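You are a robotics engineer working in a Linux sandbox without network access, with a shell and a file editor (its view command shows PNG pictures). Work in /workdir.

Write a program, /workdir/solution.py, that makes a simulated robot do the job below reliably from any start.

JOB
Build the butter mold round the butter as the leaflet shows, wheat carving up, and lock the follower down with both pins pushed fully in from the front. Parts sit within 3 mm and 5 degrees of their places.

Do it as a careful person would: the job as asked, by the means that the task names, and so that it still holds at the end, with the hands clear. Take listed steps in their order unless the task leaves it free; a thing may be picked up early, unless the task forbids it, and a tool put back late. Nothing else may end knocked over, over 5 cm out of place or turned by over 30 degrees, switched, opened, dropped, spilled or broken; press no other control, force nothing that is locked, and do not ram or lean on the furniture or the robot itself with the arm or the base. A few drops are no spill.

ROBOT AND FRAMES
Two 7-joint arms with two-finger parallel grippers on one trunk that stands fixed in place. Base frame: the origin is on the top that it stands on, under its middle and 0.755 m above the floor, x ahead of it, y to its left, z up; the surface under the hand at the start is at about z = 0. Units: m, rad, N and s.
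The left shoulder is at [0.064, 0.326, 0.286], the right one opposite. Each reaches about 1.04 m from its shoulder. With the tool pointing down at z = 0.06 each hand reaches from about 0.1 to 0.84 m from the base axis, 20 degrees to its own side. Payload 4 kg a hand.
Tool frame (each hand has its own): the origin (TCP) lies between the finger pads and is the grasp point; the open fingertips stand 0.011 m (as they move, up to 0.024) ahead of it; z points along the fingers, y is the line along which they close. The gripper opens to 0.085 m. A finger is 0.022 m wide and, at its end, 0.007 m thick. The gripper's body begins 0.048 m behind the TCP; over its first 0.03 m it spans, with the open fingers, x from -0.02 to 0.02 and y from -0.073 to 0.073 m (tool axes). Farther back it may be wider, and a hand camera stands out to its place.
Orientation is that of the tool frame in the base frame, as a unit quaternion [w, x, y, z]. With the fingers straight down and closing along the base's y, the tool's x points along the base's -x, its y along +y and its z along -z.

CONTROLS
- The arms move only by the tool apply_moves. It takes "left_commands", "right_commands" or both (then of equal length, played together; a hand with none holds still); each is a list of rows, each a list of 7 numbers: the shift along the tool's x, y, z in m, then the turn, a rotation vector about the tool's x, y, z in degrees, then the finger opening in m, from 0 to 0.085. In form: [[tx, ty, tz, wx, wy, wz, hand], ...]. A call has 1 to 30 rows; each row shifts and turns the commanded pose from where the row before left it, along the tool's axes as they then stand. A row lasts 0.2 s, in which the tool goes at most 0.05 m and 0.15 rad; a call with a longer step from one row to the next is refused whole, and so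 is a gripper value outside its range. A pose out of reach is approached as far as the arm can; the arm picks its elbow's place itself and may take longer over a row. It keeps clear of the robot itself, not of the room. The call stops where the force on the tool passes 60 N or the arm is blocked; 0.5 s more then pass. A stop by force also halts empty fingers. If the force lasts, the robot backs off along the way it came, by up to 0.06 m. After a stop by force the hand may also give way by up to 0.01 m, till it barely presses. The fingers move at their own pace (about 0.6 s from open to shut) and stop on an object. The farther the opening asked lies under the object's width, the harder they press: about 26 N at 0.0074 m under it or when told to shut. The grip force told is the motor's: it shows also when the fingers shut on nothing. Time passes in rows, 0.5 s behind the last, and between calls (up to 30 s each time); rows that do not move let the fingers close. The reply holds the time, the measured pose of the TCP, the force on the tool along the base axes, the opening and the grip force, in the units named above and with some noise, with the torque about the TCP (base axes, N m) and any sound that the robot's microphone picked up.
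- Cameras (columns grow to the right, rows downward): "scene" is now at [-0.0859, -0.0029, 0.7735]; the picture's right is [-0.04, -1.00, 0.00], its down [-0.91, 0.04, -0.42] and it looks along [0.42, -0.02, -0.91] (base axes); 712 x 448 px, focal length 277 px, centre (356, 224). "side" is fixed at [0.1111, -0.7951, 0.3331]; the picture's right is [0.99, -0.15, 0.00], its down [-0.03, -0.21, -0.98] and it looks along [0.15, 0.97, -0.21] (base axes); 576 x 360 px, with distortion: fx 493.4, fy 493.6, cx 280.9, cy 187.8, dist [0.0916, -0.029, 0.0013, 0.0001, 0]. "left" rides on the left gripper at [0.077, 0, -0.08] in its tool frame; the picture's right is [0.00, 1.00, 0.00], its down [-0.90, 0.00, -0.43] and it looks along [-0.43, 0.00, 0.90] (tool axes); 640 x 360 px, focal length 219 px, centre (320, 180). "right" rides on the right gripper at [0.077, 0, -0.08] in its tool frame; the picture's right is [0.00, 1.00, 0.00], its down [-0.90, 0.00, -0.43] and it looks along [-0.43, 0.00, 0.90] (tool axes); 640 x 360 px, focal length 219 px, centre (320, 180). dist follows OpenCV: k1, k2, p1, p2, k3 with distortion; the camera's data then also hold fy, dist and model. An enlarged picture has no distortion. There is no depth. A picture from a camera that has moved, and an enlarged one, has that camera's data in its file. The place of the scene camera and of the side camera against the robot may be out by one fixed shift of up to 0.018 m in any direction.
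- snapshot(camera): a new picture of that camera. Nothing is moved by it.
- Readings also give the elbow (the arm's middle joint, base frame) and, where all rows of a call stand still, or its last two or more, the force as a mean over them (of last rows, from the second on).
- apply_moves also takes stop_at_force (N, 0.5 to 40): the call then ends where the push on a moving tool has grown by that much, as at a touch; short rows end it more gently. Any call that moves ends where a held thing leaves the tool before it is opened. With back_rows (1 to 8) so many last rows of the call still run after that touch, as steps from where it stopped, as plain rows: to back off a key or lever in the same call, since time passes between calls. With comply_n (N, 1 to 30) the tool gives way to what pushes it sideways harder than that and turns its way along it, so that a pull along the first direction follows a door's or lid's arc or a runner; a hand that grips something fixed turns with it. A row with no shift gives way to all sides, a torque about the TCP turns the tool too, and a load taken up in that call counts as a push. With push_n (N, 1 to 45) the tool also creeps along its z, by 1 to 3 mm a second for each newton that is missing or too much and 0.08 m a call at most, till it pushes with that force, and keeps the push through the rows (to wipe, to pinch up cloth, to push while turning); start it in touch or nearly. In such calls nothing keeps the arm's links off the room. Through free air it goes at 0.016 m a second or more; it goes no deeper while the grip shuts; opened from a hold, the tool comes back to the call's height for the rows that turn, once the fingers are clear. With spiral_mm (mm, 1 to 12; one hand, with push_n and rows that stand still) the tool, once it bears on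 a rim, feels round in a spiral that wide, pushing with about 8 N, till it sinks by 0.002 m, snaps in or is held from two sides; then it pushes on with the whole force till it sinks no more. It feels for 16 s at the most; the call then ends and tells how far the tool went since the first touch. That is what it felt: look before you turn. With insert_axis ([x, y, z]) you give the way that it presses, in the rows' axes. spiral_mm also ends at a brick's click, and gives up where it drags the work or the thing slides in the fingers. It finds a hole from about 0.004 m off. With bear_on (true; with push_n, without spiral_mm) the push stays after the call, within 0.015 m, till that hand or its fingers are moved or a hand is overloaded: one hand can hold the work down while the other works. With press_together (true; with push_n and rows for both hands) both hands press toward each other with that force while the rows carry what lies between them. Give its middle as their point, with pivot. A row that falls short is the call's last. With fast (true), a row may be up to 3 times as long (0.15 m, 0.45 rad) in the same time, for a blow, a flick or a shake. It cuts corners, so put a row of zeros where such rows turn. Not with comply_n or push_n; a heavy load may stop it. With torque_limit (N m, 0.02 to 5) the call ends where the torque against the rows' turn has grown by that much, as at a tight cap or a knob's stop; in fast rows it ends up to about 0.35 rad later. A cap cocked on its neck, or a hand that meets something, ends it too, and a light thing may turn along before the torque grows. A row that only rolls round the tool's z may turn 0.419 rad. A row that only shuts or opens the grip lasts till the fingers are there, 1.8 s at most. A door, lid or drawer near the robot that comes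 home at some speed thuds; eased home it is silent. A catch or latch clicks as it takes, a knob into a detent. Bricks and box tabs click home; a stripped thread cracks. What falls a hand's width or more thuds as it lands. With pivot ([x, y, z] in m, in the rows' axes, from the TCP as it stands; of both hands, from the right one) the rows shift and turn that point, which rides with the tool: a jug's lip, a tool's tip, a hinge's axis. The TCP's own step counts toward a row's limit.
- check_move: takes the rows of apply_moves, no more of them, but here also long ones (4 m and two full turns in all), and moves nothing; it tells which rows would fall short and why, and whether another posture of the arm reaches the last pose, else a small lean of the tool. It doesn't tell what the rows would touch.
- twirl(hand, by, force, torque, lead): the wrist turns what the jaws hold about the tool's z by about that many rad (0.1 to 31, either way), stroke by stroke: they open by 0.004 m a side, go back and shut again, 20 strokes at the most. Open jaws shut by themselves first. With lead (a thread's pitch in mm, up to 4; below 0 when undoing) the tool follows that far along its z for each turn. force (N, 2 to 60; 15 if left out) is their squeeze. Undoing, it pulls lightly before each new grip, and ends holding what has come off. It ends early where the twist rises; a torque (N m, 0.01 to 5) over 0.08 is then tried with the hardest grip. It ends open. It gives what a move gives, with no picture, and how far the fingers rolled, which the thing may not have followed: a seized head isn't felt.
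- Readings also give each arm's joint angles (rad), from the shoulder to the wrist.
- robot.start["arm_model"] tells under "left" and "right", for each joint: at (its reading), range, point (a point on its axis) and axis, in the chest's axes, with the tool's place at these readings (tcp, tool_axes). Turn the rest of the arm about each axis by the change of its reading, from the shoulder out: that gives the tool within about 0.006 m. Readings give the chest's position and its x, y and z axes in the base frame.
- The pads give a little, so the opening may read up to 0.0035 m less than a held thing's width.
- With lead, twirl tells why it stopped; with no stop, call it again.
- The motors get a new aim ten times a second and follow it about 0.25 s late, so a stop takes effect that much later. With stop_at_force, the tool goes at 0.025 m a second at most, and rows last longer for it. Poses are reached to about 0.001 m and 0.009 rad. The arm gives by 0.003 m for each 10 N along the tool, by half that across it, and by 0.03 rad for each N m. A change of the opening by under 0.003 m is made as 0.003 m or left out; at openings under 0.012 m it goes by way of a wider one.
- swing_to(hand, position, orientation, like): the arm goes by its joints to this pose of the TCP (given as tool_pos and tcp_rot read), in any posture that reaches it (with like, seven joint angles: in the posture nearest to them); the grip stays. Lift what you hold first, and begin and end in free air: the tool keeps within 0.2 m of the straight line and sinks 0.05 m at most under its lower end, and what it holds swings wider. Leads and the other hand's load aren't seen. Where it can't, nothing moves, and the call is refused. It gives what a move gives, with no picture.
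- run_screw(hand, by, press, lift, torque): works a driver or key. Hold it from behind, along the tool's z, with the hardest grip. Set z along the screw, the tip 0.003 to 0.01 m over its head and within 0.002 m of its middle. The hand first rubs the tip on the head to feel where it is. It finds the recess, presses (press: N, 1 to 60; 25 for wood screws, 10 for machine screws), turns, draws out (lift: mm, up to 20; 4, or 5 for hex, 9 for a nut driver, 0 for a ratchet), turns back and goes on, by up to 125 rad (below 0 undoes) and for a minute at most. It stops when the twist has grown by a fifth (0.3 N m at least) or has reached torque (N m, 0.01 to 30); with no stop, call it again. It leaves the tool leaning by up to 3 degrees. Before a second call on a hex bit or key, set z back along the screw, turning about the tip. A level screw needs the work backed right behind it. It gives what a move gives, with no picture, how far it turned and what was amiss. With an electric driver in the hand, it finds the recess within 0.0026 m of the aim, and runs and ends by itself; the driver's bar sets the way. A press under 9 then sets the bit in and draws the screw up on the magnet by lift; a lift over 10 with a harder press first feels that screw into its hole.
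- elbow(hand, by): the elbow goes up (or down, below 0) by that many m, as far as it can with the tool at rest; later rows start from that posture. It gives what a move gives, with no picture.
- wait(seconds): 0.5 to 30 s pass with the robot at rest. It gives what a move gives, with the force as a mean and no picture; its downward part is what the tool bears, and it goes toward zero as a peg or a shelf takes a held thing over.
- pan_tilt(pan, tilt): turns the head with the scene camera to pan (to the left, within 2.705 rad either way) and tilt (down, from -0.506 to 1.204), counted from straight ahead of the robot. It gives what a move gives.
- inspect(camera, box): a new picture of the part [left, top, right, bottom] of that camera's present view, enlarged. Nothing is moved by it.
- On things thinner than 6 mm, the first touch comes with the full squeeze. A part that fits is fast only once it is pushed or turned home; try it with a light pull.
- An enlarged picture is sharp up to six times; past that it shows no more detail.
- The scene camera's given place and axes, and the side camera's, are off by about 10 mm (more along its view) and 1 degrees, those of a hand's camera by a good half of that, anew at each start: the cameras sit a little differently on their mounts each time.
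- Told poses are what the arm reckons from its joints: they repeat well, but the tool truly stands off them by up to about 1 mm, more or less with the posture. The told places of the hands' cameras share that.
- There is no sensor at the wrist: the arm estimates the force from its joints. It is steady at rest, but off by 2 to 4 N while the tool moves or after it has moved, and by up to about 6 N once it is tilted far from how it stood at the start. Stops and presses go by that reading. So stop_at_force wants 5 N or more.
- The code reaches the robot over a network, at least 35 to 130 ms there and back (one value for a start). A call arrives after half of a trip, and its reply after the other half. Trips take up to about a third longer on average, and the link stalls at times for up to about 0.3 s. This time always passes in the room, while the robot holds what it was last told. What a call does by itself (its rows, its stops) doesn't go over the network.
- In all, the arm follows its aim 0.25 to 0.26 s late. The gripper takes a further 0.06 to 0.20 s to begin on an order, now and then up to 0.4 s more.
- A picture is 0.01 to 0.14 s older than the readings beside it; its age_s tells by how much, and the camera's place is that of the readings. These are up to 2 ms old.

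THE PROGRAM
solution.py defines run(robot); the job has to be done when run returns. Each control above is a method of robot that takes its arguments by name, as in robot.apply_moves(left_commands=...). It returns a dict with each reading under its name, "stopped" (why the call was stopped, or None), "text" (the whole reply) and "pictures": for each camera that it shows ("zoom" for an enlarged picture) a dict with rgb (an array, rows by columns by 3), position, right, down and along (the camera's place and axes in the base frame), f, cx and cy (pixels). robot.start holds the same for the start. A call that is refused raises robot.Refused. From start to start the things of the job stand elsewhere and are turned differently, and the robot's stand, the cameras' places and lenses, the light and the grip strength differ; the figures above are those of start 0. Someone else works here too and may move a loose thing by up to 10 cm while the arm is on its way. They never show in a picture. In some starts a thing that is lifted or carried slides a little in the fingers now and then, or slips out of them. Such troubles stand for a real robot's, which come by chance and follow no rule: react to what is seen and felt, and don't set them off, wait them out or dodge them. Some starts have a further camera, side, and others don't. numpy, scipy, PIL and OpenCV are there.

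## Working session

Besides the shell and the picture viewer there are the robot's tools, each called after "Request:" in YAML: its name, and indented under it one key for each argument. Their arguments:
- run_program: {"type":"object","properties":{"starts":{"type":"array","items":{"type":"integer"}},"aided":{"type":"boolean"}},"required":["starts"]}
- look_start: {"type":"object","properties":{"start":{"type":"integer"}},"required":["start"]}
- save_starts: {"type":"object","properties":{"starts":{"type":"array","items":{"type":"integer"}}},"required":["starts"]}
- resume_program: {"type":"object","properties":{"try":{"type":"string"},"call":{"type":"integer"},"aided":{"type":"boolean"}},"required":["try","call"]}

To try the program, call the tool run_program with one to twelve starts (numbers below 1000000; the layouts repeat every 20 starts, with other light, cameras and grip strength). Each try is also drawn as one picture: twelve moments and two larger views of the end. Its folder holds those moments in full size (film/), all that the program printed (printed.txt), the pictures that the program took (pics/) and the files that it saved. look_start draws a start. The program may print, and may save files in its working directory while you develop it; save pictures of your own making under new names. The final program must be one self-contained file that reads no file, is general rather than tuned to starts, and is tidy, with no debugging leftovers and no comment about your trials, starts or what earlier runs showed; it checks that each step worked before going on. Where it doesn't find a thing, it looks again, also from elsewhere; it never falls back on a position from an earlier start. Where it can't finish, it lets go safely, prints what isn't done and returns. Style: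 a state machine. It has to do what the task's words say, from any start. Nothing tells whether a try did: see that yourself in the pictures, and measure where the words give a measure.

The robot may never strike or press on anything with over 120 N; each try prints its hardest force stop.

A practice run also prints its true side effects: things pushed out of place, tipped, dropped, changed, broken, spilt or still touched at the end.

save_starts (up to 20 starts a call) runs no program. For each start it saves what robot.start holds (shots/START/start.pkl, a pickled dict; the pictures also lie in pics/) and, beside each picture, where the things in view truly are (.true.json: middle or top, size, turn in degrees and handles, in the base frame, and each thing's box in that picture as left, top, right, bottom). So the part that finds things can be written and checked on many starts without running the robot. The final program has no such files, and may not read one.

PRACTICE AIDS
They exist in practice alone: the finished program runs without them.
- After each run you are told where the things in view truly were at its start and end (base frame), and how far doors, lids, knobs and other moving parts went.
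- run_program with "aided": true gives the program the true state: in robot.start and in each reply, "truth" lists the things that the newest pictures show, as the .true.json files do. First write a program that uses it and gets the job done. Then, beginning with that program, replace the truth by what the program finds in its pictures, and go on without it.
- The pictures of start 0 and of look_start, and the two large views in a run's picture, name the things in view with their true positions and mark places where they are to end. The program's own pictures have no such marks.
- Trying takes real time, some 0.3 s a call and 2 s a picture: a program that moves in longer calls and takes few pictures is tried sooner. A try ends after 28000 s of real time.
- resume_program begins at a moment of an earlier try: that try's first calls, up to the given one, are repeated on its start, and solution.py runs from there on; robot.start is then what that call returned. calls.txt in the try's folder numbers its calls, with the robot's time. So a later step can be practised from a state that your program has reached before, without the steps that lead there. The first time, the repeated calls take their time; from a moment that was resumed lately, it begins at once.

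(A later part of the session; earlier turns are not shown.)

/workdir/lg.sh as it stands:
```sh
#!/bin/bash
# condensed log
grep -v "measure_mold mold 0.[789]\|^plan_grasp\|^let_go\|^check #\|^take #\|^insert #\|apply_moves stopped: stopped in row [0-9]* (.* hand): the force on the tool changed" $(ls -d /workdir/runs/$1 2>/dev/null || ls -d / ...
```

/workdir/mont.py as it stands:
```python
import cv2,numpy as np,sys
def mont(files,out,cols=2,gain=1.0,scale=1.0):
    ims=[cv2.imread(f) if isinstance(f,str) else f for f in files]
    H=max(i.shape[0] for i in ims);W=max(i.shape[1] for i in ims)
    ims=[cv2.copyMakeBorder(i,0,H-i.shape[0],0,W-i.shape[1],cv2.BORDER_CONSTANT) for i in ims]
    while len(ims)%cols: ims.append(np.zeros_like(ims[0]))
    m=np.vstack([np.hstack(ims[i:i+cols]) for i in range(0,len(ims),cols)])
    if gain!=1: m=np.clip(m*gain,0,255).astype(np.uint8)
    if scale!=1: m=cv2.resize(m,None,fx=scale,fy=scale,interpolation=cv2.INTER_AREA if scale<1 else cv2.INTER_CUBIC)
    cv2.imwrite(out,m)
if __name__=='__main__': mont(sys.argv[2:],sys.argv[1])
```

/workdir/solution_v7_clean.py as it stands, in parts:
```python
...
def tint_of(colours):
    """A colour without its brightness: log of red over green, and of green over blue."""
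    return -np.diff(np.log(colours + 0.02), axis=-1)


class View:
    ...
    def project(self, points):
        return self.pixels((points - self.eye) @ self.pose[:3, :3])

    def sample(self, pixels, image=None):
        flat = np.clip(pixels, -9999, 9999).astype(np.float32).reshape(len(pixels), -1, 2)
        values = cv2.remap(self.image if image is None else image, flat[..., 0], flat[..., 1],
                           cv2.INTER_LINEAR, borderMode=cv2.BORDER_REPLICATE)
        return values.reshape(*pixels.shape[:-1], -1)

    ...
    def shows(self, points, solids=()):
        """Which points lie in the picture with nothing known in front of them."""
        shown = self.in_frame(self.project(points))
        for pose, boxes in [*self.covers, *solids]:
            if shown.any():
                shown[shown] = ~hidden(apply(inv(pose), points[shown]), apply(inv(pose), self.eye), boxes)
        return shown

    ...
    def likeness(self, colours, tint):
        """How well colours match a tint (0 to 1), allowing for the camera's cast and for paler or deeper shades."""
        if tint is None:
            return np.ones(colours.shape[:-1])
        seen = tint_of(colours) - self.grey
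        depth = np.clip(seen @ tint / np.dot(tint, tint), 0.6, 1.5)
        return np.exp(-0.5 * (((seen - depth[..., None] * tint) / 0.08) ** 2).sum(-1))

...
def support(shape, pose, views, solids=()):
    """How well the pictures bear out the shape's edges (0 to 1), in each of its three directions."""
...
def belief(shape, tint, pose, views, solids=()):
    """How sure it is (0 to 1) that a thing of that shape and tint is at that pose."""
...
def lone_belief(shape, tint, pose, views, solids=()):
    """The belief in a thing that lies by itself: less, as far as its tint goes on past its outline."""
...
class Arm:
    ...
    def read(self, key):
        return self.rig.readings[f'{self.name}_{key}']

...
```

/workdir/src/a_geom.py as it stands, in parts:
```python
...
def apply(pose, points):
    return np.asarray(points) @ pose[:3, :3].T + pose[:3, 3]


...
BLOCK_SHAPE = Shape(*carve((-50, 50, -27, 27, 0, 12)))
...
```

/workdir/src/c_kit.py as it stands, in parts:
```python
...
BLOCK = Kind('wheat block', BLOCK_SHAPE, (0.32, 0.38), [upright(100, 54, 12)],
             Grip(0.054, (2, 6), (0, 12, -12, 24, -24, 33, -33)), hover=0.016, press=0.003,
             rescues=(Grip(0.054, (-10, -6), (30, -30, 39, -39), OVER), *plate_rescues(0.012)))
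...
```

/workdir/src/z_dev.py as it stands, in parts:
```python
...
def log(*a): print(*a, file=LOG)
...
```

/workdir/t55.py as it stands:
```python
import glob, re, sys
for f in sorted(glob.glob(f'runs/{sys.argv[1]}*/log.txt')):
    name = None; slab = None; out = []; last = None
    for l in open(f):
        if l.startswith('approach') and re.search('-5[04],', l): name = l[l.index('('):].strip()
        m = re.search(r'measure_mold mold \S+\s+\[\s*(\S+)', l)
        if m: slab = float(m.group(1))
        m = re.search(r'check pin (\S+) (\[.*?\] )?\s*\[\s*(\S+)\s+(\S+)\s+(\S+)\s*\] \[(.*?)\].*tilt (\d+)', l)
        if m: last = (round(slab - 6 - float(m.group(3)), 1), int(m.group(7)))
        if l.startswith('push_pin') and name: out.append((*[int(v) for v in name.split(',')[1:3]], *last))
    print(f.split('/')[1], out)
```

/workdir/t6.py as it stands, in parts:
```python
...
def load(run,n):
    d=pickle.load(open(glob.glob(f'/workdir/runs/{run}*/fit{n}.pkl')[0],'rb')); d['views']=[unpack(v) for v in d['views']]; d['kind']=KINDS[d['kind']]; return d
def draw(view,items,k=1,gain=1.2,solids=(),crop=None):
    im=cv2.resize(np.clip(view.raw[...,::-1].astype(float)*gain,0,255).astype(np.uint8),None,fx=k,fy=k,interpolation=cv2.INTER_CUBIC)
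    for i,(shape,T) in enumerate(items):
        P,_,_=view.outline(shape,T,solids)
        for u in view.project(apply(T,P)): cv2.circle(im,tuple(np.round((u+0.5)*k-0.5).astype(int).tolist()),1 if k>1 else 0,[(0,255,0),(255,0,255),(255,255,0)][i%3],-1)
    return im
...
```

Request:
run_program:
  starts: [741,742,745,747,748,750,751,752,753,756,758,759]
  aided: true

```text
start 741: the program ran to its end; ended at 727 s after 417 calls; force stops 0; side effects: none; picture: runs/059_start741/film.png
truly, at the start (base frame, m): carved wheat block middle [0.188, 0.265, 0.018], turned -97.0 degrees; short end wall middle [0.305, 0.265, 0.046], turned 0.0 degrees; long side wall middle [0.28, -0.235, 0.046], turned -90.0 degrees; locking pin middle [0.186, -0.19, 0.03], turned -90.0 degrees; short end wall middle [0.305, 0.2, 0.046], turned 0.0 degrees; long side wall middle [0.345, -0.235, 0.046], turned -90.0 degrees; locking pin middle [0.186, -0.265, 0.03], turned -90.0 degrees; worked butter middle [0.338, 0.045, 0.023], turned -90.0 degrees; follower middle [0.25, 0.135, 0.039], turned 0.0 degrees; dinner candle middle [0.602, 0.371, 0.238], turned 63.0 degrees; leaflet middle [0.615, 0.05, 0.133], turned -90.0 degrees; butter making board middle [0.25, -0.02, 0.017], turned -90.0 degrees; soapstone slab middle [0.215, -0.02, 0.028], turned -90.0 degrees; candlestick middle [0.602, 0.37, 0.07], turned -122.0 degrees; dinner candle middle [0.645, 0.539, 0.238], turned 95.0 degrees
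truly, at the end (base frame, m): carved wheat block middle [0.215, -0.02, 0.044], turned -90.0 degrees; short end wall middle [0.216, 0.037, 0.064], turned 0.0 degrees; long side wall middle [0.249, -0.021, 0.064], turned -90.0 degrees; locking pin middle [0.209, 0.01, 0.086], turned -90.0 degrees; short end wall middle [0.216, -0.077, 0.064], turned 0.0 degrees; long side wall middle [0.181, -0.02, 0.064], turned -90.0 degrees; locking pin middle [0.209, -0.051, 0.086], turned -90.0 degrees; worked butter middle [0.215, -0.021, 0.061], turned -90.0 degrees; follower middle [0.216, -0.02, 0.099], turned 90.0 degrees; dinner candle middle [0.602, 0.371, 0.238], turned 63.0 degrees; dinner candle middle [0.645, 0.539, 0.238], turned 95.0 degrees; candlestick middle [0.602, 0.37, 0.07], turned -122.0 degrees; serving turntable middle [0.591, -0.567, 0.022], turned to -0.0 degrees (shut 0.0, open 360.0)
truly, parts that move: serving turntable turns from 0 (shut) to 360 (open) degrees: -0 at the start, -0 to -0 on the way, -0 at the end
The mold is built and both pins are in.
{'find_part': 9, 'approach': 10, 'carry': 9, 'dropped': 0, 'put_back': 0, 'push_pin': 2, 'hand_over': 0, 'survey': 0, 'straighten_pin': 0} 1170

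start 742: the program ran to its end; ended at 744 s after 429 calls; force stops 0; side effects: none; picture: runs/059_start742/film.png
truly, at the start (base frame, m): carved wheat block middle [0.199, 0.252, 0.018], turned -86.0 degrees; short end wall middle [0.305, 0.265, 0.046], turned 0.0 degrees; long side wall middle [0.28, -0.235, 0.046], turned -90.0 degrees; locking pin middle [0.186, -0.19, 0.03], turned -90.0 degrees; short end wall middle [0.305, 0.2, 0.046], turned 0.0 degrees; long side wall middle [0.345, -0.235, 0.046], turned -90.0 degrees; locking pin middle [0.186, -0.265, 0.03], turned -90.0 degrees; worked butter middle [0.355, -0.021, 0.023], turned -96.0 degrees; follower middle [0.25, 0.135, 0.039], turned 0.0 degrees; dinner candle middle [0.629, 0.39, 0.238], turned 93.0 degrees; dinner candle middle [0.624, 0.541, 0.238], turned 85.0 degrees; leaflet middle [0.615, 0.05, 0.133], turned -90.0 degrees; candlestick middle [0.629, 0.388, 0.07], turned -91.0 degrees; butter making board middle [0.25, -0.02, 0.017], turned -90.0 degrees; soapstone slab middle [0.215, -0.02, 0.028], turned -90.0 degrees; candlestick middle [0.624, 0.539, 0.07], turned -99.0 degrees
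truly, at the end (base frame, m): carved wheat block middle [0.215, -0.02, 0.044], turned -90.0 degrees; short end wall middle [0.216, 0.036, 0.064], turned 0.0 degrees; long side wall middle [0.249, -0.021, 0.064], turned -90.0 degrees; locking pin middle [0.209, 0.01, 0.086], turned -90.0 degrees; short end wall middle [0.216, -0.078, 0.064], turned 0.0 degrees; long side wall middle [0.181, -0.021, 0.064], turned -90.0 degrees; locking pin middle [0.209, -0.052, 0.086], turned -90.0 degrees; worked butter middle [0.215, -0.02, 0.061], turned -90.0 degrees; follower middle [0.216, -0.02, 0.099], turned 90.0 degrees; dinner candle middle [0.624, 0.541, 0.238], turned 85.0 degrees; dinner candle middle [0.629, 0.39, 0.238], turned 93.0 degrees; salt shaker middle [0.596, -0.65, 0.06], turned -86.0 degrees; serving turntable middle [0.613, -0.541, 0.022], turned to -0.0 degrees (shut 0.0, open 360.0); candlestick middle [0.624, 0.539, 0.07], turned -99.0 degrees
truly, parts that move: serving turntable turns from 0 (shut) to 360 (open) degrees: -0 at the start, -0 to -0 on the way, -0 at the end
The mold is built and both pins are in.
{'find_part': 9, 'approach': 10, 'carry': 9, 'dropped': 0, 'put_back': 0, 'push_pin': 2, 'hand_over': 0, 'survey': 0, 'straighten_pin': 0} 1167

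start 745: the program ran to its end; ended at 767 s after 446 calls; force stops 0; side effects: none; picture: runs/059_start745/film.png
truly, at the start (base frame, m): carved wheat block middle [0.181, 0.259, 0.018], turned 55.0 degrees; short end wall middle [0.305, 0.265, 0.046], turned 0.0 degrees; long side wall middle [0.28, -0.235, 0.046], turned -90.0 degrees; locking pin middle [0.186, -0.19, 0.03], turned -90.0 degrees; short end wall middle [0.305, 0.2, 0.046], turned 0.0 degrees; long side wall middle [0.345, -0.235, 0.046], turned -90.0 degrees; locking pin middle [0.186, -0.265, 0.03], turned -90.0 degrees; worked butter middle [0.338, 0.045, 0.023], turned -90.0 degrees; follower middle [0.25, 0.135, 0.039], turned 0.0 degrees; dinner candle middle [0.6, 0.354, 0.238], turned 88.0 degrees; leaflet middle [0.615, 0.05, 0.133], turned -90.0 degrees; candlestick middle [0.6, 0.353, 0.07], turned -96.0 degrees; soapstone slab middle [0.215, -0.02, 0.028], turned -90.0 degrees; butter making board middle [0.25, -0.02, 0.017], turned -90.0 degrees; dinner candle middle [0.617, 0.529, 0.238], turned 122.0 degrees
truly, at the end (base frame, m): carved wheat block middle [0.215, -0.02, 0.044], turned 90.0 degrees; short end wall middle [0.216, 0.037, 0.064], turned 0.0 degrees; long side wall middle [0.249, -0.019, 0.064], turned -90.0 degrees; locking pin middle [0.209, 0.011, 0.086], turned -90.0 degrees; short end wall middle [0.216, -0.077, 0.064], turned 0.0 degrees; long side wall middle [0.181, -0.02, 0.064], turned -90.0 degrees; locking pin middle [0.209, -0.052, 0.086], turned -89.0 degrees; worked butter middle [0.215, -0.02, 0.061], turned -90.0 degrees; follower middle [0.215, -0.019, 0.099], turned 90.0 degrees; dinner candle middle [0.6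, 0.354, 0.238], turned 88.0 degrees; dinner candle middle [0.617, 0.529, 0.238], turned 122.0 degrees; candlestick middle [0.6, 0.353, 0.07], turned -96.0 degrees; salt shaker middle [0.55, -0.702, 0.06], turned -100.0 degrees; candlestick middle [0.617, 0.528, 0.07], turned -62.0 degrees; serving turntable middle [0.593, -0.601, 0.022], turned to -0.0 degrees (shut 0.0, open 360.0)
truly, parts that move: serving turntable turns from 0 (shut) to 360 (open) degrees: -0 at the start, -0 to -0 on the way, -0 at the end
The mold is built and both pins are in.
{'find_part': 9, 'approach': 10, 'carry': 9, 'dropped': 0, 'put_back': 0, 'push_pin': 2, 'hand_over': 0, 'survey': 0, 'straighten_pin': 0} 1187

start 747: the program ran to its end; ended at 730 s after 427 calls; force stops 0; side effects: none; picture: runs/059_start747/film.png
truly, at the start (base frame, m): carved wheat block middle [0.225, 0.18, 0.018], turned -90.0 degrees; short end wall middle [0.355, 0.215, 0.046], turned 0.0 degrees; long side wall middle [0.33, -0.285, 0.046], turned -90.0 degrees; locking pin middle [0.236, -0.24, 0.03], turned -90.0 degrees; short end wall middle [0.355, 0.15, 0.046], turned 0.0 degrees; long side wall middle [0.395, -0.285, 0.046], turned -90.0 degrees; locking pin middle [0.236, -0.315, 0.03], turned -90.0 degrees; worked butter middle [0.388, -0.005, 0.023], turned -90.0 degrees; follower middle [0.3, 0.085, 0.039], turned 0.0 degrees; dinner candle middle [0.648, 0.319, 0.238], turned 73.0 degrees; leaflet middle [0.665, 0.0, 0.133], turned -90.0 degrees; butter making board middle [0.3, -0.07, 0.017], turned -90.0 degrees; soapstone slab middle [0.265, -0.07, 0.028], turned -90.0 degrees; candlestick middle [0.648, 0.318, 0.07], turned -111.0 degrees; serving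 turntable middle [0.621, -0.582, 0.022], turned to -0.0 degrees (shut 0.0, open 360.0); dinner candle middle [0.661, 0.495, 0.238], turned 91.0 degrees
truly, at the end (base frame, m): carved wheat block middle [0.265, -0.07, 0.044], turned -90.0 degrees; short end wall middle [0.266, -0.013, 0.064], turned 0.0 degrees; long side wall middle [0.299, -0.07, 0.064], turned -90.0 degrees; locking pin middle [0.259, -0.039, 0.086], turned -90.0 degrees; short end wall middle [0.266, -0.127, 0.064], turned 0.0 degrees; long side wall middle [0.231, -0.07, 0.064], turned -90.0 degrees; locking pin middle [0.259, -0.101, 0.086], turned -90.0 degrees; worked butter middle [0.265, -0.07, 0.061], turned -90.0 degrees; follower middle [0.265, -0.071, 0.099], turned -90.0 degrees; dinner candle middle [0.661, 0.495, 0.238], turned 91.0 degrees; dinner candle middle [0.648, 0.319, 0.238], turned 73.0 degrees
truly, parts that move: serving turntable turns from 0 (shut) to 360 (open) degrees: -0 at the start, -0 to -0 on the way, -0 at the end
The mold is built and both pins are in.
{'find_part': 9, 'approach': 10, 'carry': 9, 'dropped': 0, 'put_back': 0, 'push_pin': 2, 'hand_over': 0, 'survey': 0, 'straighten_pin': 0} 1144

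start 748: the program ran to its end; ended at 847 s after 453 calls; force stops 0; side effects: none; picture: runs/059_start748/film.png
truly, at the start (base frame, m): carved wheat block middle [0.18, 0.229, 0.018], turned -37.0 degrees; short end wall middle [0.355, 0.315, 0.046], turned 0.0 degrees; long side wall middle [0.33, -0.185, 0.046], turned -90.0 degrees; locking pin middle [0.236, -0.14, 0.03], turned -90.0 degrees; short end wall middle [0.355, 0.25, 0.046], turned 0.0 degrees; long side wall middle [0.395, -0.185, 0.046], turned -90.0 degrees; locking pin middle [0.236, -0.215, 0.03], turned -90.0 degrees; worked butter middle [0.388, 0.095, 0.023], turned -90.0 degrees; follower middle [0.308, 0.203, 0.039], turned -180.0 degrees; dinner candle middle [0.687, 0.421, 0.238], turned 84.0 degrees; dinner candle middle [0.637, 0.571, 0.238], turned 77.0 degrees; candlestick middle [0.687, 0.42, 0.07], turned -101.0 degrees; candlestick middle [0.637, 0.569, 0.07], turned -107.0 degrees; leaflet middle [0.665, 0.1, 0.133], turned -90.0 degrees; soapstone slab middle [0.265, 0.03, 0.028], turned -90.0 degrees; butter making board middle [0.3, 0.03, 0.017], turned -90.0 degrees
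truly, at the end (base frame, m): carved wheat block middle [0.265, 0.03, 0.044], turned 90.0 degrees; short end wall middle [0.266, 0.087, 0.064], turned 0.0 degrees; long side wall middle [0.299, 0.029, 0.064], turned -90.0 degrees; locking pin middle [0.259, 0.061, 0.086], turned -90.0 degrees; short end wall middle [0.266, -0.027, 0.064], turned 0.0 degrees; long side wall middle [0.231, 0.029, 0.064], turned -90.0 degrees; locking pin middle [0.259, -0.001, 0.086], turned -90.0 degrees; worked butter middle [0.265, 0.03, 0.061], turned -89.0 degrees; follower middle [0.266, 0.029, 0.099], turned 90.0 degrees; dinner candle middle [0.637, 0.571, 0.238], turned 77.0 degrees; dinner candle middle [0.687, 0.421, 0.238], turned 84.0 degrees; salt shaker middle [0.623, -0.585, 0.06], turned -81.0 degrees
truly, parts that move: serving turntable turns from 0 (shut) to 360 (open) degrees: -0 at the start, -0 to -0 on the way, -0 at the end
the wheat block slipped out of the fingers; looking for it
The mold is built and both pins are in.
{'find_part': 11, 'approach': 11, 'carry': 10, 'dropped': 1, 'put_back': 0, 'push_pin': 2, 'hand_over': 0, 'survey': 2, 'straighten_pin': 0} 1293

start 750: the program ran to its end; ended at 737 s after 430 calls; force stops 0; side effects: none; picture: runs/059_start750/film.png
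truly, at the start (base frame, m): carved wheat block middle [0.173, 0.215, 0.018], turned -104.0 degrees; short end wall middle [0.305, 0.215, 0.046], turned 0.0 degrees; long side wall middle [0.28, -0.285, 0.046], turned -90.0 degrees; locking pin middle [0.186, -0.24, 0.03], turned -90.0 degrees; short end wall middle [0.305, 0.15, 0.046], turned 0.0 degrees; long side wall middle [0.345, -0.285, 0.046], turned -90.0 degrees; locking pin middle [0.186, -0.315, 0.03], turned -90.0 degrees; worked butter middle [0.338, -0.005, 0.023], turned -90.0 degrees; follower middle [0.25, 0.085, 0.039], turned 0.0 degrees; leaflet middle [0.615, 0.0, 0.133], turned -90.0 degrees; dinner candle middle [0.589, 0.354, 0.238], turned 76.0 degrees; candlestick middle [0.589, 0.353, 0.07], turned -108.0 degrees; butter making board middle [0.25, -0.07, 0.017], turned -90.0 degrees; soapstone slab middle [0.215, -0.07, 0.028], turned -90.0 degrees; dinner candle middle [0.609, 0.486, 0.238], turned 101.0 degrees
truly, at the end (base frame, m): carved wheat block middle [0.215, -0.07, 0.044], turned -90.0 degrees; short end wall middle [0.216, -0.013, 0.064], turned 0.0 degrees; long side wall middle [0.249, -0.069, 0.064], turned -90.0 degrees; locking pin middle [0.209, -0.039, 0.086], turned -90.0 degrees; short end wall middle [0.216, -0.127, 0.064], turned 0.0 degrees; long side wall middle [0.181, -0.07, 0.064], turned -90.0 degrees; locking pin middle [0.209, -0.101, 0.086], turned -90.0 degrees; worked butter middle [0.215, -0.07, 0.061], turned -90.0 degrees; follower middle [0.215, -0.069, 0.099], turned 90.0 degrees; dinner candle middle [0.589, 0.354, 0.238], turned 76.0 degrees; dinner candle middle [0.609, 0.486, 0.238], turned 101.0 degrees; salt shaker middle [0.516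, -0.629, 0.06], turned -83.0 degrees; serving turntable middle [0.528, -0.52, 0.022], turned to -0.0 degrees (shut 0.0, open 360.0); pepper shaker middle [0.567, -0.623, 0.06], turned -83.0 degrees; candlestick middle [0.589, 0.353, 0.07], turned -108.0 degrees; candlestick middle [0.609, 0.485, 0.07], turned -83.0 degrees
truly, parts that move: serving turntable turns from 0 (shut) to 360 (open) degrees: -0 at the start, -0 to -0 on the way, -0 at the end
The mold is built and both pins are in.
{'find_part': 9, 'approach': 10, 'carry': 9, 'dropped': 0, 'put_back': 0, 'push_pin': 2, 'hand_over': 0, 'survey': 0, 'straighten_pin': 0} 1163

start 751: the program ran to its end; ended at 819 s after 332 calls; force stops 0; side effects: none; picture: runs/059_start751/film.png
truly, at the start (base frame, m): carved wheat block middle [0.153, 0.194, 0.018], turned -70.0 degrees; short end wall middle [0.305, 0.215, 0.046], turned 0.0 degrees; long side wall middle [0.28, -0.285, 0.046], turned -90.0 degrees; locking pin middle [0.186, -0.24, 0.03], turned -90.0 degrees; short end wall middle [0.305, 0.15, 0.046], turned 0.0 degrees; long side wall middle [0.345, -0.285, 0.046], turned -90.0 degrees; locking pin middle [0.186, -0.315, 0.03], turned -90.0 degrees; worked butter middle [0.338, -0.005, 0.023], turned -90.0 degrees; follower middle [0.25, 0.085, 0.039], turned 0.0 degrees; dinner candle middle [0.616, 0.328, 0.238], turned 73.0 degrees; leaflet middle [0.615, 0.0, 0.133], turned -90.0 degrees; dinner candle middle [0.58, 0.472, 0.238], turned 100.0 degrees; candlestick middle [0.616, 0.327, 0.07], turned -111.0 degrees; soapstone slab middle [0.215, -0.07, 0.028], turned -90.0 degrees; butter making board middle [0.25, -0.07, 0.017], turned -90.0 degrees
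truly, at the end (base frame, m): carved wheat block middle [0.153, 0.194, 0.018], turned -70.0 degrees; short end wall middle [0.305, 0.215, 0.046], turned 0.0 degrees; long side wall middle [0.28, -0.285, 0.046], turned -90.0 degrees; locking pin middle [0.186, -0.24, 0.03], turned -90.0 degrees; short end wall middle [0.305, 0.15, 0.046], turned 0.0 degrees; long side wall middle [0.345, -0.285, 0.046], turned -90.0 degrees; locking pin middle [0.186, -0.315, 0.03], turned -90.0 degrees; worked butter middle [0.338, -0.005, 0.023], turned -90.0 degrees; follower middle [0.25, 0.085, 0.039], turned 0.0 degrees; dinner candle middle [0.58, 0.472, 0.238], turned 100.0 degrees; dinner candle middle [0.616, 0.328, 0.238], turned 73.0 degrees; candlestick middle [0.58, 0.471, 0.07], turned -84.0 degrees; salt shaker middle [0.554, -0.641, 0.06], turned -95.0 degrees; serving turntable middle [0.589, -0.537, 0.022], turned to -0.0 degrees (shut 0.0, open 360.0); pepper shaker middle [0.605, -0.646, 0.06], turned -95.0 degrees
truly, parts that move: serving turntable turns from 0 (shut) to 360 (open) degrees: -0 at the start, -0 to -0 on the way, -0 at the end
Stopped: the wheat block could not be found or put in. Not done: the wheat block, the right end wall, the left end wall, the butter, the back wall, the front wall, the follower, the left pin, the right pin
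{'find_part': 13, 'approach': 12, 'carry': 0, 'dropped': 0, 'put_back': 0, 'push_pin': 0, 'hand_over': 0, 'survey': 12, 'straighten_pin': 0} 1073

start 752: the program ran to its end; ended at 779 s after 427 calls; force stops 0; side effects: none; picture: runs/059_start752/film.png
truly, at the start (base frame, m): carved wheat block middle [0.174, 0.244, 0.018], turned -158.0 degrees; short end wall middle [0.355, 0.315, 0.046], turned 0.0 degrees; long side wall middle [0.33, -0.185, 0.046], turned -90.0 degrees; locking pin middle [0.236, -0.14, 0.03], turned -90.0 degrees; short end wall middle [0.355, 0.25, 0.046], turned 0.0 degrees; long side wall middle [0.395, -0.185, 0.046], turned -90.0 degrees; locking pin middle [0.236, -0.215, 0.03], turned -90.0 degrees; worked butter middle [0.388, 0.095, 0.023], turned -90.0 degrees; follower middle [0.3, 0.185, 0.039], turned 0.0 degrees; dinner candle middle [0.661, 0.455, 0.238], turned 100.0 degrees; leaflet middle [0.665, 0.1, 0.133], turned -90.0 degrees; dinner candle middle [0.703, 0.579, 0.238], turned 91.0 degrees; candlestick middle [0.661, 0.454, 0.07], turned -84.0 degrees; butter making board middle [0.3, 0.03, 0.017], turned -90.0 degrees; soapstone slab middle [0.265, 0.03, 0.028], turned -90.0 degrees; candlestick middle [0.704, 0.578, 0.07], turned -93.0 degrees
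truly, at the end (base frame, m): carved wheat block middle [0.265, 0.03, 0.044], turned -90.0 degrees; short end wall middle [0.266, 0.087, 0.064], turned 0.0 degrees; long side wall middle [0.299, 0.03, 0.064], turned -90.0 degrees; locking pin middle [0.259, 0.061, 0.086], turned -90.0 degrees; short end wall middle [0.266, -0.027, 0.064], turned 0.0 degrees; long side wall middle [0.231, 0.031, 0.064], turned -90.0 degrees; locking pin middle [0.259, -0.001, 0.086], turned -90.0 degrees; worked butter middle [0.265, 0.03, 0.061], turned -90.0 degrees; follower middle [0.266, 0.031, 0.099], turned 90.0 degrees; dinner candle middle [0.661, 0.455, 0.238], turned 100.0 degrees; dinner candle middle [0.703, 0.579, 0.238], turned 91.0 degrees; salt shaker middle [0.595, -0.628, 0.06], turned -101.0 degrees
truly, parts that move: serving turntable turns from 0 (shut) to 360 (open) degrees: -0 at the start, -0 to -0 on the way, -0 at the end
The mold is built and both pins are in.
{'find_part': 10, 'approach': 10, 'carry': 9, 'dropped': 0, 'put_back': 0, 'push_pin': 2, 'hand_over': 0, 'survey': 1, 'straighten_pin': 0} 1176

start 753: the program ran to its end; ended at 704 s after 403 calls; force stops 0; side effects: none; picture: runs/059_start753/film.png
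truly, at the start (base frame, m): carved wheat block middle [0.205, 0.154, 0.018], turned 159.0 degrees; short end wall middle [0.355, 0.165, 0.046], turned 0.0 degrees; long side wall middle [0.33, -0.335, 0.046], turned -90.0 degrees; locking pin middle [0.236, -0.29, 0.03], turned -90.0 degrees; short end wall middle [0.355, 0.1, 0.046], turned 0.0 degrees; long side wall middle [0.395, -0.335, 0.046], turned -90.0 degrees; locking pin middle [0.236, -0.365, 0.03], turned -90.0 degrees; worked butter middle [0.387, -0.119, 0.023], turned 75.0 degrees; follower middle [0.3, 0.035, 0.039], turned 0.0 degrees; dinner candle middle [0.655, 0.255, 0.238], turned 105.0 degrees; leaflet middle [0.665, -0.05, 0.133], turned -90.0 degrees; soapstone slab middle [0.265, -0.12, 0.028], turned -90.0 degrees; butter making board middle [0.3, -0.12, 0.017], turned -90.0 degrees; candlestick middle [0.656, 0.254, 0.07], turned -79.0 degrees
truly, at the end (base frame, m): carved wheat block middle [0.265, -0.12, 0.044], turned 90.0 degrees; short end wall middle [0.266, -0.063, 0.064], turned 0.0 degrees; long side wall middle [0.299, -0.12, 0.064], turned -90.0 degrees; locking pin middle [0.259, -0.089, 0.086], turned -90.0 degrees; short end wall middle [0.266, -0.177, 0.064], turned 0.0 degrees; long side wall middle [0.231, -0.12, 0.064], turned -90.0 degrees; locking pin middle [0.259, -0.151, 0.086], turned -90.0 degrees; worked butter middle [0.265, -0.12, 0.061], turned 90.0 degrees; follower middle [0.266, -0.12, 0.099], turned -90.0 degrees; dinner candle middle [0.651, 0.431, 0.238], turned 104.0 degrees; dinner candle middle [0.655, 0.255, 0.238], turned 105.0 degrees
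truly, parts that move: serving turntable turns from 0 (shut) to 360 (open) degrees: -0 at the start, -0 to -0 on the way, -0 at the end
The mold is built and both pins are in.
{'find_part': 9, 'approach': 10, 'carry': 9, 'dropped': 0, 'put_back': 0, 'push_pin': 2, 'hand_over': 0, 'survey': 0, 'straighten_pin': 0} 1072

start 756: the program ran to its end; ended at 726 s after 429 calls; force stops 0; side effects: none; picture: runs/059_start756/film.png
truly, at the start (base frame, m): carved wheat block middle [0.206, 0.233, 0.018], turned -113.0 degrees; short end wall middle [0.355, 0.215, 0.046], turned 0.0 degrees; long side wall middle [0.33, -0.285, 0.046], turned -90.0 degrees; locking pin middle [0.236, -0.24, 0.03], turned -90.0 degrees; short end wall middle [0.355, 0.15, 0.046], turned 0.0 degrees; long side wall middle [0.395, -0.285, 0.046], turned -90.0 degrees; locking pin middle [0.236, -0.315, 0.03], turned -90.0 degrees; worked butter middle [0.402, 0.041, 0.023], turned -85.0 degrees; follower middle [0.3, 0.085, 0.039], turned 0.0 degrees; dinner candle middle [0.652, 0.357, 0.238], turned 84.0 degrees; leaflet middle [0.665, 0.0, 0.133], turned -90.0 degrees; butter making board middle [0.3, -0.07, 0.017], turned -90.0 degrees; soapstone slab middle [0.265, -0.07, 0.028], turned -90.0 degrees; candlestick middle [0.652, 0.356, 0.07], turned -101.0 degrees; dinner candle middle [0.697, 0.474, 0.238], turned 100.0 degrees
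truly, at the end (base frame, m): carved wheat block middle [0.265, -0.07, 0.044], turned -90.0 degrees; short end wall middle [0.266, -0.013, 0.064], turned 0.0 degrees; long side wall middle [0.299, -0.07, 0.064], turned -90.0 degrees; locking pin middle [0.259, -0.04, 0.086], turned -90.0 degrees; short end wall middle [0.266, -0.127, 0.064], turned 0.0 degrees; long side wall middle [0.231, -0.07, 0.064], turned -90.0 degrees; locking pin middle [0.259, -0.101, 0.086], turned -90.0 degrees; worked butter middle [0.265, -0.07, 0.061], turned -90.0 degrees; follower middle [0.265, -0.07, 0.099], turned -90.0 degrees; dinner candle middle [0.652, 0.357, 0.238], turned 84.0 degrees; dinner candle middle [0.697, 0.474, 0.238], turned 100.0 degrees
truly, parts that move: serving turntable turns from 0 (shut) to 360 (open) degrees: -0 at the start, -0 to -0 on the way, -0 at the end
The mold is built and both pins are in.
{'find_part': 9, 'approach': 11, 'carry': 9, 'dropped': 0, 'put_back': 0, 'push_pin': 2, 'hand_over': 0, 'survey': 0, 'straighten_pin': 0} 1151

start 758: the program ran to its end; ended at 844 s after 482 calls; force stops 0; side effects: none; picture: runs/059_start758/film.png
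truly, at the start (base frame, m): carved wheat block middle [0.173, 0.254, 0.018], turned -132.0 degrees; short end wall middle [0.305, 0.265, 0.046], turned 0.0 degrees; long side wall middle [0.28, -0.235, 0.046], turned -90.0 degrees; locking pin middle [0.186, -0.19, 0.03], turned -90.0 degrees; short end wall middle [0.305, 0.2, 0.046], turned 0.0 degrees; long side wall middle [0.345, -0.235, 0.046], turned -90.0 degrees; locking pin middle [0.186, -0.265, 0.03], turned -90.0 degrees; worked butter middle [0.352, 0.009, 0.023], turned 103.0 degrees; follower middle [0.25, 0.135, 0.039], turned 0.0 degrees; dinner candle middle [0.625, 0.379, 0.238], turned 93.0 degrees; leaflet middle [0.615, 0.05, 0.133], turned -90.0 degrees; butter making board middle [0.25, -0.02, 0.017], turned -90.0 degrees; soapstone slab middle [0.215, -0.02, 0.028], turned -90.0 degrees; dinner candle middle [0.618, 0.515, 0.238], turned 92.0 degrees; candlestick middle [0.625, 0.378, 0.07], turned -91.0 degrees
truly, at the end (base frame, m): carved wheat block middle [0.215, -0.02, 0.044], turned -90.0 degrees; short end wall middle [0.216, 0.037, 0.064], turned 0.0 degrees; long side wall middle [0.249, -0.021, 0.064], turned -90.0 degrees; locking pin middle [0.209, 0.01, 0.086], turned -90.0 degrees; short end wall middle [0.216, -0.077, 0.064], turned 0.0 degrees; long side wall middle [0.181, -0.021, 0.064], turned -90.0 degrees; locking pin middle [0.209, -0.052, 0.086], turned -90.0 degrees; worked butter middle [0.215, -0.019, 0.061], turned 90.0 degrees; follower middle [0.215, -0.02, 0.099], turned 90.0 degrees; dinner candle middle [0.618, 0.515, 0.238], turned 92.0 degrees; dinner candle middle [0.625, 0.379, 0.238], turned 93.0 degrees; salt shaker middle [0.53, -0.687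, 0.06], turned -101.0 degrees; serving turntable middle [0.575, -0.586, 0.022], turned to -0.0 degrees (shut 0.0, open 360.0); candlestick middle [0.618, 0.514, 0.07], turned -92.0 degrees; candlestick middle [0.625, 0.378, 0.07], turned -91.0 degrees
truly, parts that move: serving turntable turns from 0 (shut) to 360 (open) degrees: -0 at the start, -0 to -0 on the way, -0 at the end
The mold is built and both pins are in.
{'find_part': 10, 'approach': 11, 'carry': 10, 'dropped': 0, 'put_back': 0, 'push_pin': 2, 'hand_over': 0, 'survey': 1, 'straighten_pin': 0} 1303

start 759: the program ran to its end; ended at 899 s after 479 calls; force stops 0; side effects: none; picture: runs/059_start759/film.png
truly, at the start (base frame, m): carved wheat block middle [0.18, 0.289, 0.018], turned 28.0 degrees; short end wall middle [0.305, 0.265, 0.046], turned 0.0 degrees; long side wall middle [0.28, -0.235, 0.046], turned -90.0 degrees; locking pin middle [0.186, -0.19, 0.03], turned -90.0 degrees; short end wall middle [0.305, 0.2, 0.046], turned 0.0 degrees; long side wall middle [0.345, -0.235, 0.046], turned -90.0 degrees; locking pin middle [0.186, -0.265, 0.03], turned -90.0 degrees; worked butter middle [0.338, 0.045, 0.023], turned -90.0 degrees; follower middle [0.25, 0.135, 0.039], turned 0.0 degrees; dinner candle middle [0.635, 0.397, 0.238], turned 77.0 degrees; leaflet middle [0.615, 0.05, 0.133], turned -90.0 degrees; dinner candle middle [0.641, 0.53, 0.238], turned 102.0 degrees; candlestick middle [0.635, 0.396, 0.07], turned -108.0 degrees; butter making board middle [0.25, -0.02, 0.017], turned -90.0 degrees; soapstone slab middle [0.215, -0.02, 0.028], turned -90.0 degrees
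truly, at the end (base frame, m): carved wheat block middle [0.215, -0.02, 0.044], turned 90.0 degrees; short end wall middle [0.216, 0.037, 0.064], turned 0.0 degrees; long side wall middle [0.249, -0.02, 0.064], turned -90.0 degrees; locking pin middle [0.209, 0.011, 0.086], turned -90.0 degrees; short end wall middle [0.216, -0.077, 0.064], turned 0.0 degrees; long side wall middle [0.181, -0.02, 0.064], turned -90.0 degrees; locking pin middle [0.209, -0.05, 0.086], turned -90.0 degrees; worked butter middle [0.216, -0.02, 0.061], turned -90.0 degrees; follower middle [0.216, -0.019, 0.099], turned 90.0 degrees; dinner candle middle [0.635, 0.397, 0.238], turned 77.0 degrees; dinner candle middle [0.641, 0.53, 0.238], turned 102.0 degrees; salt shaker middle [0.521, -0.569, 0.06], turned -96.0 degrees; pepper shaker middle [0.572, -0.574, 0.06], turned -96.0 degrees; serving turntable middle [0.557, -0.465, 0.022], turned to -0.0 degrees (shut 0.0, open 360.0)
truly, parts that move: serving turntable turns from 0 (shut) to 360 (open) degrees: -0 at the start, -0 to -0 on the way, -0 at the end
the left end wall slipped out of the fingers; looking for it
The mold is built and both pins are in.
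{'find_part': 10, 'approach': 11, 'carry': 11, 'dropped': 1, 'put_back': 0, 'push_pin': 2, 'hand_over': 1, 'survey': 1, 'straighten_pin': 0} 1310
```

```bash
cd /workdir && python3 t55.py 059; ./lg.sh 059_start751 170 | head -50; grep -h "^scene\|^left \[\|^right \[" runs/059_start751/log.txt
```

```text
059_start741 [(-50, 0, 11.0, 89), (-54, 20, 13.1, 89)]
059_start742 [(-50, 0, 12.3, 89), (-54, 20, 13.2, 89)]
059_start745 [(-50, 0, 11.9, 89), (-54, 20, 13.3, 89)]
059_start747 [(-50, 0, 11.4, 89), (-50, 0, 10.9, 89)]
059_start748 [(-50, 0, 12.3, 89), (-50, 0, 11.5, 89)]
059_start750 [(-50, 0, 12.4, 89), (-54, 20, 10.4, 89)]
059_start751 []
059_start752 [(-50, 0, 10.8, 89), (-50, 0, 11.5, 89)]
059_start753 [(-50, 0, 12.0, 89), (-54, 0, 6.1, 90)]
059_start756 [(-50, 0, 11.3, 89), (-50, 0, 9.5, 90)]
059_start758 [(-50, 0, 10.4, 90), (-54, 20, 13.6, 89)]
059_start759 [(-50, 0, 11.5, 89), (-54, 20, 12.9, 89)]
prepare #0 t=0.0 real=0 
find_slab #6 t=19.4 real=13 
 move right False off [-2.2 -1.1 -0.1] 0.3 [1.5, 0.1, 0.4] [0.03, 0.396, 1.274, 1.707, -0.496, 1.883, -0.187]
find_part #36 t=110.8 real=196 the wheat block 
 search wheat block 0.22 [(0.8, 154, 194, 12), (0.64, 152, 201, 12), (0.54, 133, 187, 12)]
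 search end wall 0.22 [(0.78, 306, 150, 12), (0.78, 307, 215, 12), (0.52, 319, 150, 12), (0.44, 247, 47, 18)]
 search butter 0.22 [(0.93, 340, -5, 12), (0.68, 340, -15, 12), (0.65, 349, -5, 12), (0.6, 340, 4, 12)]
 search side wall 0.22 [(0.81, 346, -286, 12), (0.77, 281, -286, 12)]
 search follower 0.22 [(0.86, 251, 85, 12), (0.52, 251, 74, 12)]
approach #38 t=110.8 real=297 ('right', 0, 0, 0, 1) 
 move right False off [2.2 1. 2.] 0.4 [0.7, -0.3, -0.1] [1.398, 0.74, 0.162, 1.332, -0.126, 1.075, 0.696]
 [1] approach wheat block 0.45 [152. 190.2 6.7] [110. 1. 7.9] err [-0.3 -3.4 -5.3] ( -70.0 tilt 0)
 search wheat block 0.03 []
survey #41 t=140.1 real=307 
 check: right: row 5, 6 (row 5: the arm would meet the other arm; short by 0.015 m and 0.0 rad; no clear posture reach
 search wheat block 0.12 [(0.86, 154, 193, 12), (0.53, 156, 193, 0)]
 search wheat block 0.12 [(0.53, 154, 193, 12), (0.47, 146, 190, 0)]
 free_fit took 15
 [2] survey wheat block 0.78 [0.89, 0.53, 0.76, 0.87] [154. 193. 12.7] [-70.4 0.2 -0.5] err [1. -1. 0.7] ( -70.0 tilt 0)
find_part #58 t=171.3 real=344 the wheat block 
 swing right [1.388, -0.965, 1.243, 1.705, 0.349, 1.7, -1.714] -> [-0.592, 0.225, 0.347, 1.686, -0.365, 1.733, -0.52]
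 search pin 0.22 [(0.8, 186, -316, 30), (0.73, 186, -241, 30), (0.67, 203, -316, 30), (0.64, 203, -241, 30)]
approach #64 t=190.8 real=406 ('right', 0, 0, 0, 0) 
 [3] approach wheat block 0.46 [151.9 190.6 6.4] [-70.1 -0.5 -8.1] err [-0.3 -3.1 -5.7] ( -70.0 tilt 0)
survey #66 t=215.5 real=412 
 check: right: row 4, 5 (row 4: the arm would meet the other arm; short by 0.014 m and 0.0 rad; no clear posture reach
 search wheat block 0.12 [(0.84, 155, 193, 12), (0.53, 157, 193, 0)]
 search wheat block 0.12 [(0.53, 154, 193, 12), (0.46, 147, 190, 0)]
 free_fit took 13
 [4] survey wheat block 0.79 [0.86, 0.52, 0.75, 0.87] [154.6 193.1 13.3] [-70.1 -0.4 -0.1] err [1.6 -0.9 1.3] ( -70.0 tilt 0)
find_part #83 t=245.5 real=448 the wheat block 
approach #87 t=257.4 real=458 ('right', 0, 0, 0, 0) 
 [5] approach wheat block 0.45 [151.9 190.7 6.6] [-70. -1.2 -8.4] err [-0.3 -2.9 -5.5] ( -70.0 tilt 0)
survey #89 t=265.8 real=463 
 check: right: row 5, 6 (row 5: the arm would meet the other arm; short by 0.015 m and 0.0 rad; no clear posture reach
 search wheat block 0.12 [(0.84, 155, 193, 12), (0.52, 157, 193, 0)]
 search wheat block 0.12 [(0.51, 154, 192, 12), (0.46, 146, 189, 0)]
 free_fit took 15
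 [6] survey wheat block 0.77 [0.87, 0.52, 0.76, 0.86] [154.2 192.9 13.1] [-70.4 0. -0.3] err [1.2 -1.1 1.1] ( -70.0 tilt 0)
find_part #106 t=296.4 real=503 the wheat block 
 swing right [1.344, -0.838, 1.379, 1.703, 0.253, 1.653, -1.539] -> [-0.595, 0.227, 0.337, 1.681, -0.36, 1.735, -0.527]
approach #112 t=315.8 real=522 ('right', 0, 0, 0, 0) 
 move right False off [3.3 1.5 0.6] 0.4 [0.1, -0.5, -1.1] [0.949, 0.862, -0.717, 1.309, 0.572, 1.176, 0.204]
 [7] approach wheat block 0.46 [152.1 190.5 6.3] [-69.9 -1.1 -8.2] err [-0.1 -3.1 -5.8] ( -70.0 tilt 0)
survey #115 t=325.3 real=529 
 move right False off [-2. -1.5 -1.7] 0.3 [1.3, 0.4, -1.0] [-0.597, 0.23, 0.351, 1.688, -0.365, 1.733, -0.508]
 check: right: row 4, 5 (row 4: the arm would meet the other arm; short by 0.014 m and 0.0 rad; no clear posture reach
 search wheat block 0.12 [(0.86, 155, 193, 12), (0.52, 157, 193, 0), (0.51, 147, 188, 12)]
 search wheat block 0.12 [(0.52, 154, 193, 12), (0.45, 146, 189, 0)]
 free_fit took 8
scene [18.  10.9  5.1  0.2  0.3  0.6] [-7.1  7.6]
left [-2.6  1.6 -6.3 -0.1  0.5 -0.2] [-0.5 11.1]
right [ 3.1 -0.6  3.1 -0.1 -0.  -0.1] [ 3.1 16.1]
```

```bash
cd /workdir && cat > t56.py <<'E'
exec(open('/workdir/t6.py').read())
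d = load('059_start751', 1); s = load('059_start751', 2)
v = d['views'][0]; true = s['pose']
ims = [draw(v, [(BLOCK_SHAPE, d['pose'])], 1), draw(v, [(BLOCK_SHAPE, true)], 1)] + [draw(w, [(BLOCK_SHAPE, true)], 1) for w in s['views']]
cv2.imwrite('v/a.png', np.vstack([np.hstack([cv2.resize(i, (640, 360)) for i in ims[k:k + 2]]) for k in (0, 2, 4)]))
for w in [v] + s['views']:
    pts = apply(true, BLOCK_SHAPE.core); shown = w.shows(pts, d['solids'])
    c = w.sample(w.project(pts[shown]))
    print('support', support(BLOCK_SHAPE, true, [w], d['solids']), 'like', w.likeness(c, BLOCK.tint).mean(), 'tint', np.median(tint_of(c) - w.grey, 0), 'rgb', np.median(c, 0), belief(BLOCK_SHAPE, BLOCK.tint, true, [w], d['solids']), lone_belief(BLOCK_SHAPE, BLOCK.tint, true, [w], d['solids']))
E
python3 t56.py
```

```text
support 0.6235156786409326 like 0.4155625577318441 tint [0.19 0.12] rgb [0.8  0.64 0.47] 0.3701568145741893 0.36830053861788653
support 0.8851889628550206 like 0.9322197350243471 tint [0.28 0.38] rgb [0.82 0.59 0.34] 0.8851889628550206 0.861418784029746
support 0.7426550017899942 like 0.5004568135957755 tint [0.2  0.13] rgb [0.78 0.62 0.45] 0.5309525082811222 0.5205420266417626
support 0.763862513755545 like 0.9256310669836536 tint [0.26 0.27] rgb [0.62 0.46 0.3 ] 0.763862513755545 0.7131125395487191
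support 0.8701446685298425 like 0.9522957863545802 tint [0.3  0.39] rgb [0.62 0.44 0.25] 0.8701446685298425 0.8241882934574483
```

View /workdir/v/a.png

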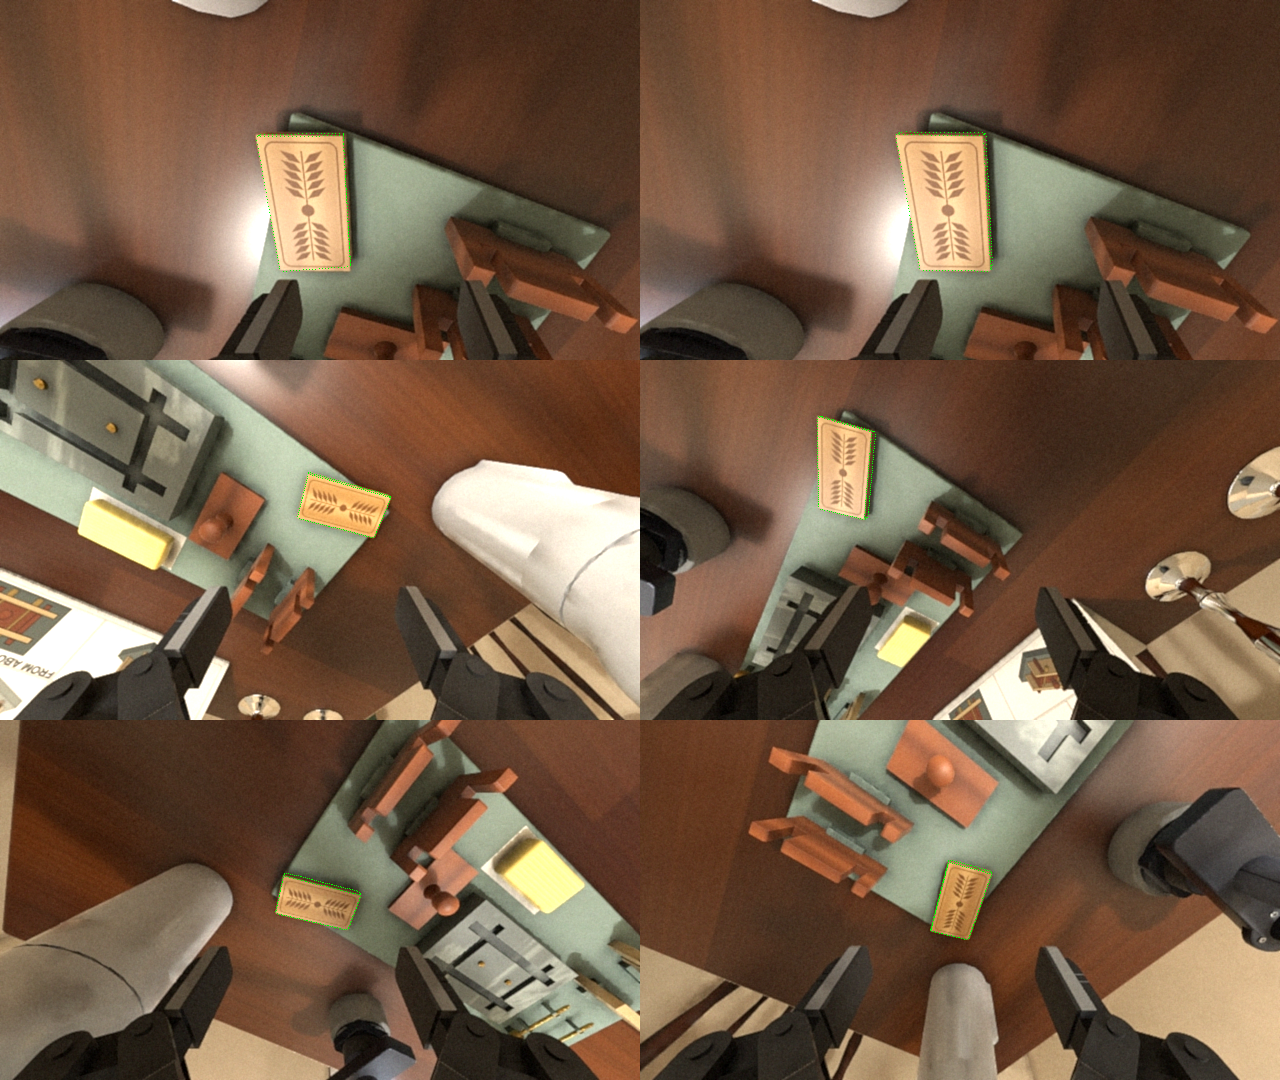

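```bash
cd /workdir && cat > t57.py <<'E'
exec(open('/workdir/t6.py').read())
import re
from multiprocessing import Pool
def lenient(view, colours, tint):
    seen = tint_of(colours) - view.grey
    palest = np.interp(colours.mean(-1), (0.4, 0.55), (0.6, min(0.6, 0.19 / np.linalg.norm(tint))))
    depth = np.clip(seen @ tint / np.dot(tint, tint), palest, 1.5)
    return np.exp(-0.5 * (((seen - depth[..., None] * tint) / 0.08) ** 2).sum(-1))
def work(run):
    out = []
    for l in open(f'runs/{run}/log.txt'):
        m = re.match(r'\s+\[(\d+)\] (approach|take|check|measure_hold) (.*?) (\d\.\d\d) .*err \[(.*?)\]', l)
        if not m or m.group(3) == 'pin' and m.group(2) == 'measure_hold': continue
        d = load(run, int(m.group(1))); k = d['kind']; err = np.linalg.norm([float(x) for x in m.group(5).split()])
        v = d['views'][-1 if m.group(2) == 'approach' else 0]
        pts = apply(d['pose'], k.shape.core); shown = v.shows(pts, d['solids'])
        if shown.sum() < 10: continue
        c = v.sample(v.project(pts[shown]))
        out.append((run, int(m.group(1)), m.group(2), k.name, err, float(m.group(4)), v.likeness(c, k.tint).mean(), lenient(v, c, k.tint).mean(), np.median(tint_of(c) - v.grey, 0), np.median(c.mean(-1))))
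    return out
if __name__ == '__main__':
    runs = [f.split('/')[1] for f in sorted(glob.glob('runs/049*/log.txt') + glob.glob('runs/05[0129]*/log.txt'))]
    rows = sum(Pool(8).map(work, runs), [])
    pickle.dump(rows, open('t57.pkl', 'wb'))
    print(len(runs), len(rows))
    for r in rows:
        if r[4] < 8 and r[6] < 0.5 and not (r[0] == '059_start751' and r[1] > 1): print(r[0], r[1], r[2], r[3], f'err {r[4]:.1f} sure {r[5]} like {r[6]:.2f}->{r[7]:.2f}', r[8], round(r[9], 2))
    print('wrong')
    for r in rows:
        if r[4] >= 8 and r[7] - r[6] > 0.05: print(r[0], r[1], r[2], r[3], f'err {r[4]:.1f} sure {r[5]} like {r[6]:.2f}->{r[7]:.2f}', r[8], round(r[9], 2))
E
nproc; time python3 t57.py | head -90
```

```text
2
52 3176
050_start508 85 check pin err 1.8 sure 0.57 like 0.47->0.52 [0.23 0.49] 0.33
050_start511 1 approach wheat block err 1.9 sure 0.6 like 0.49->0.67 [0.2  0.14] 0.54
051_start600 22 check end wall err 1.8 sure 0.71 like 0.46->0.46 [0.45 0.37] 0.17
051_start609 402 take follower err 0.9 sure 0.57 like 0.48->0.48 [0.56 0.42] 0.11
059_start750 2 approach wheat block err 0.7 sure 0.75 like 0.49->0.68 [0.2  0.13] 0.53
059_start751 1 approach wheat block err 6.3 sure 0.45 like 0.41->0.66 [0.19 0.12] 0.64
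wrong
050_start516 87 approach pin err 17.3 sure 0.48 like 0.55->0.64 [0.16 0.55] 0.36
050_start519 34 approach butter err 81.2 sure 0.4 like 0.15->0.23 [0.06 0.01] 0.84
real	0m26.299s
user	0m44.168s
sys	0m4.707s
```

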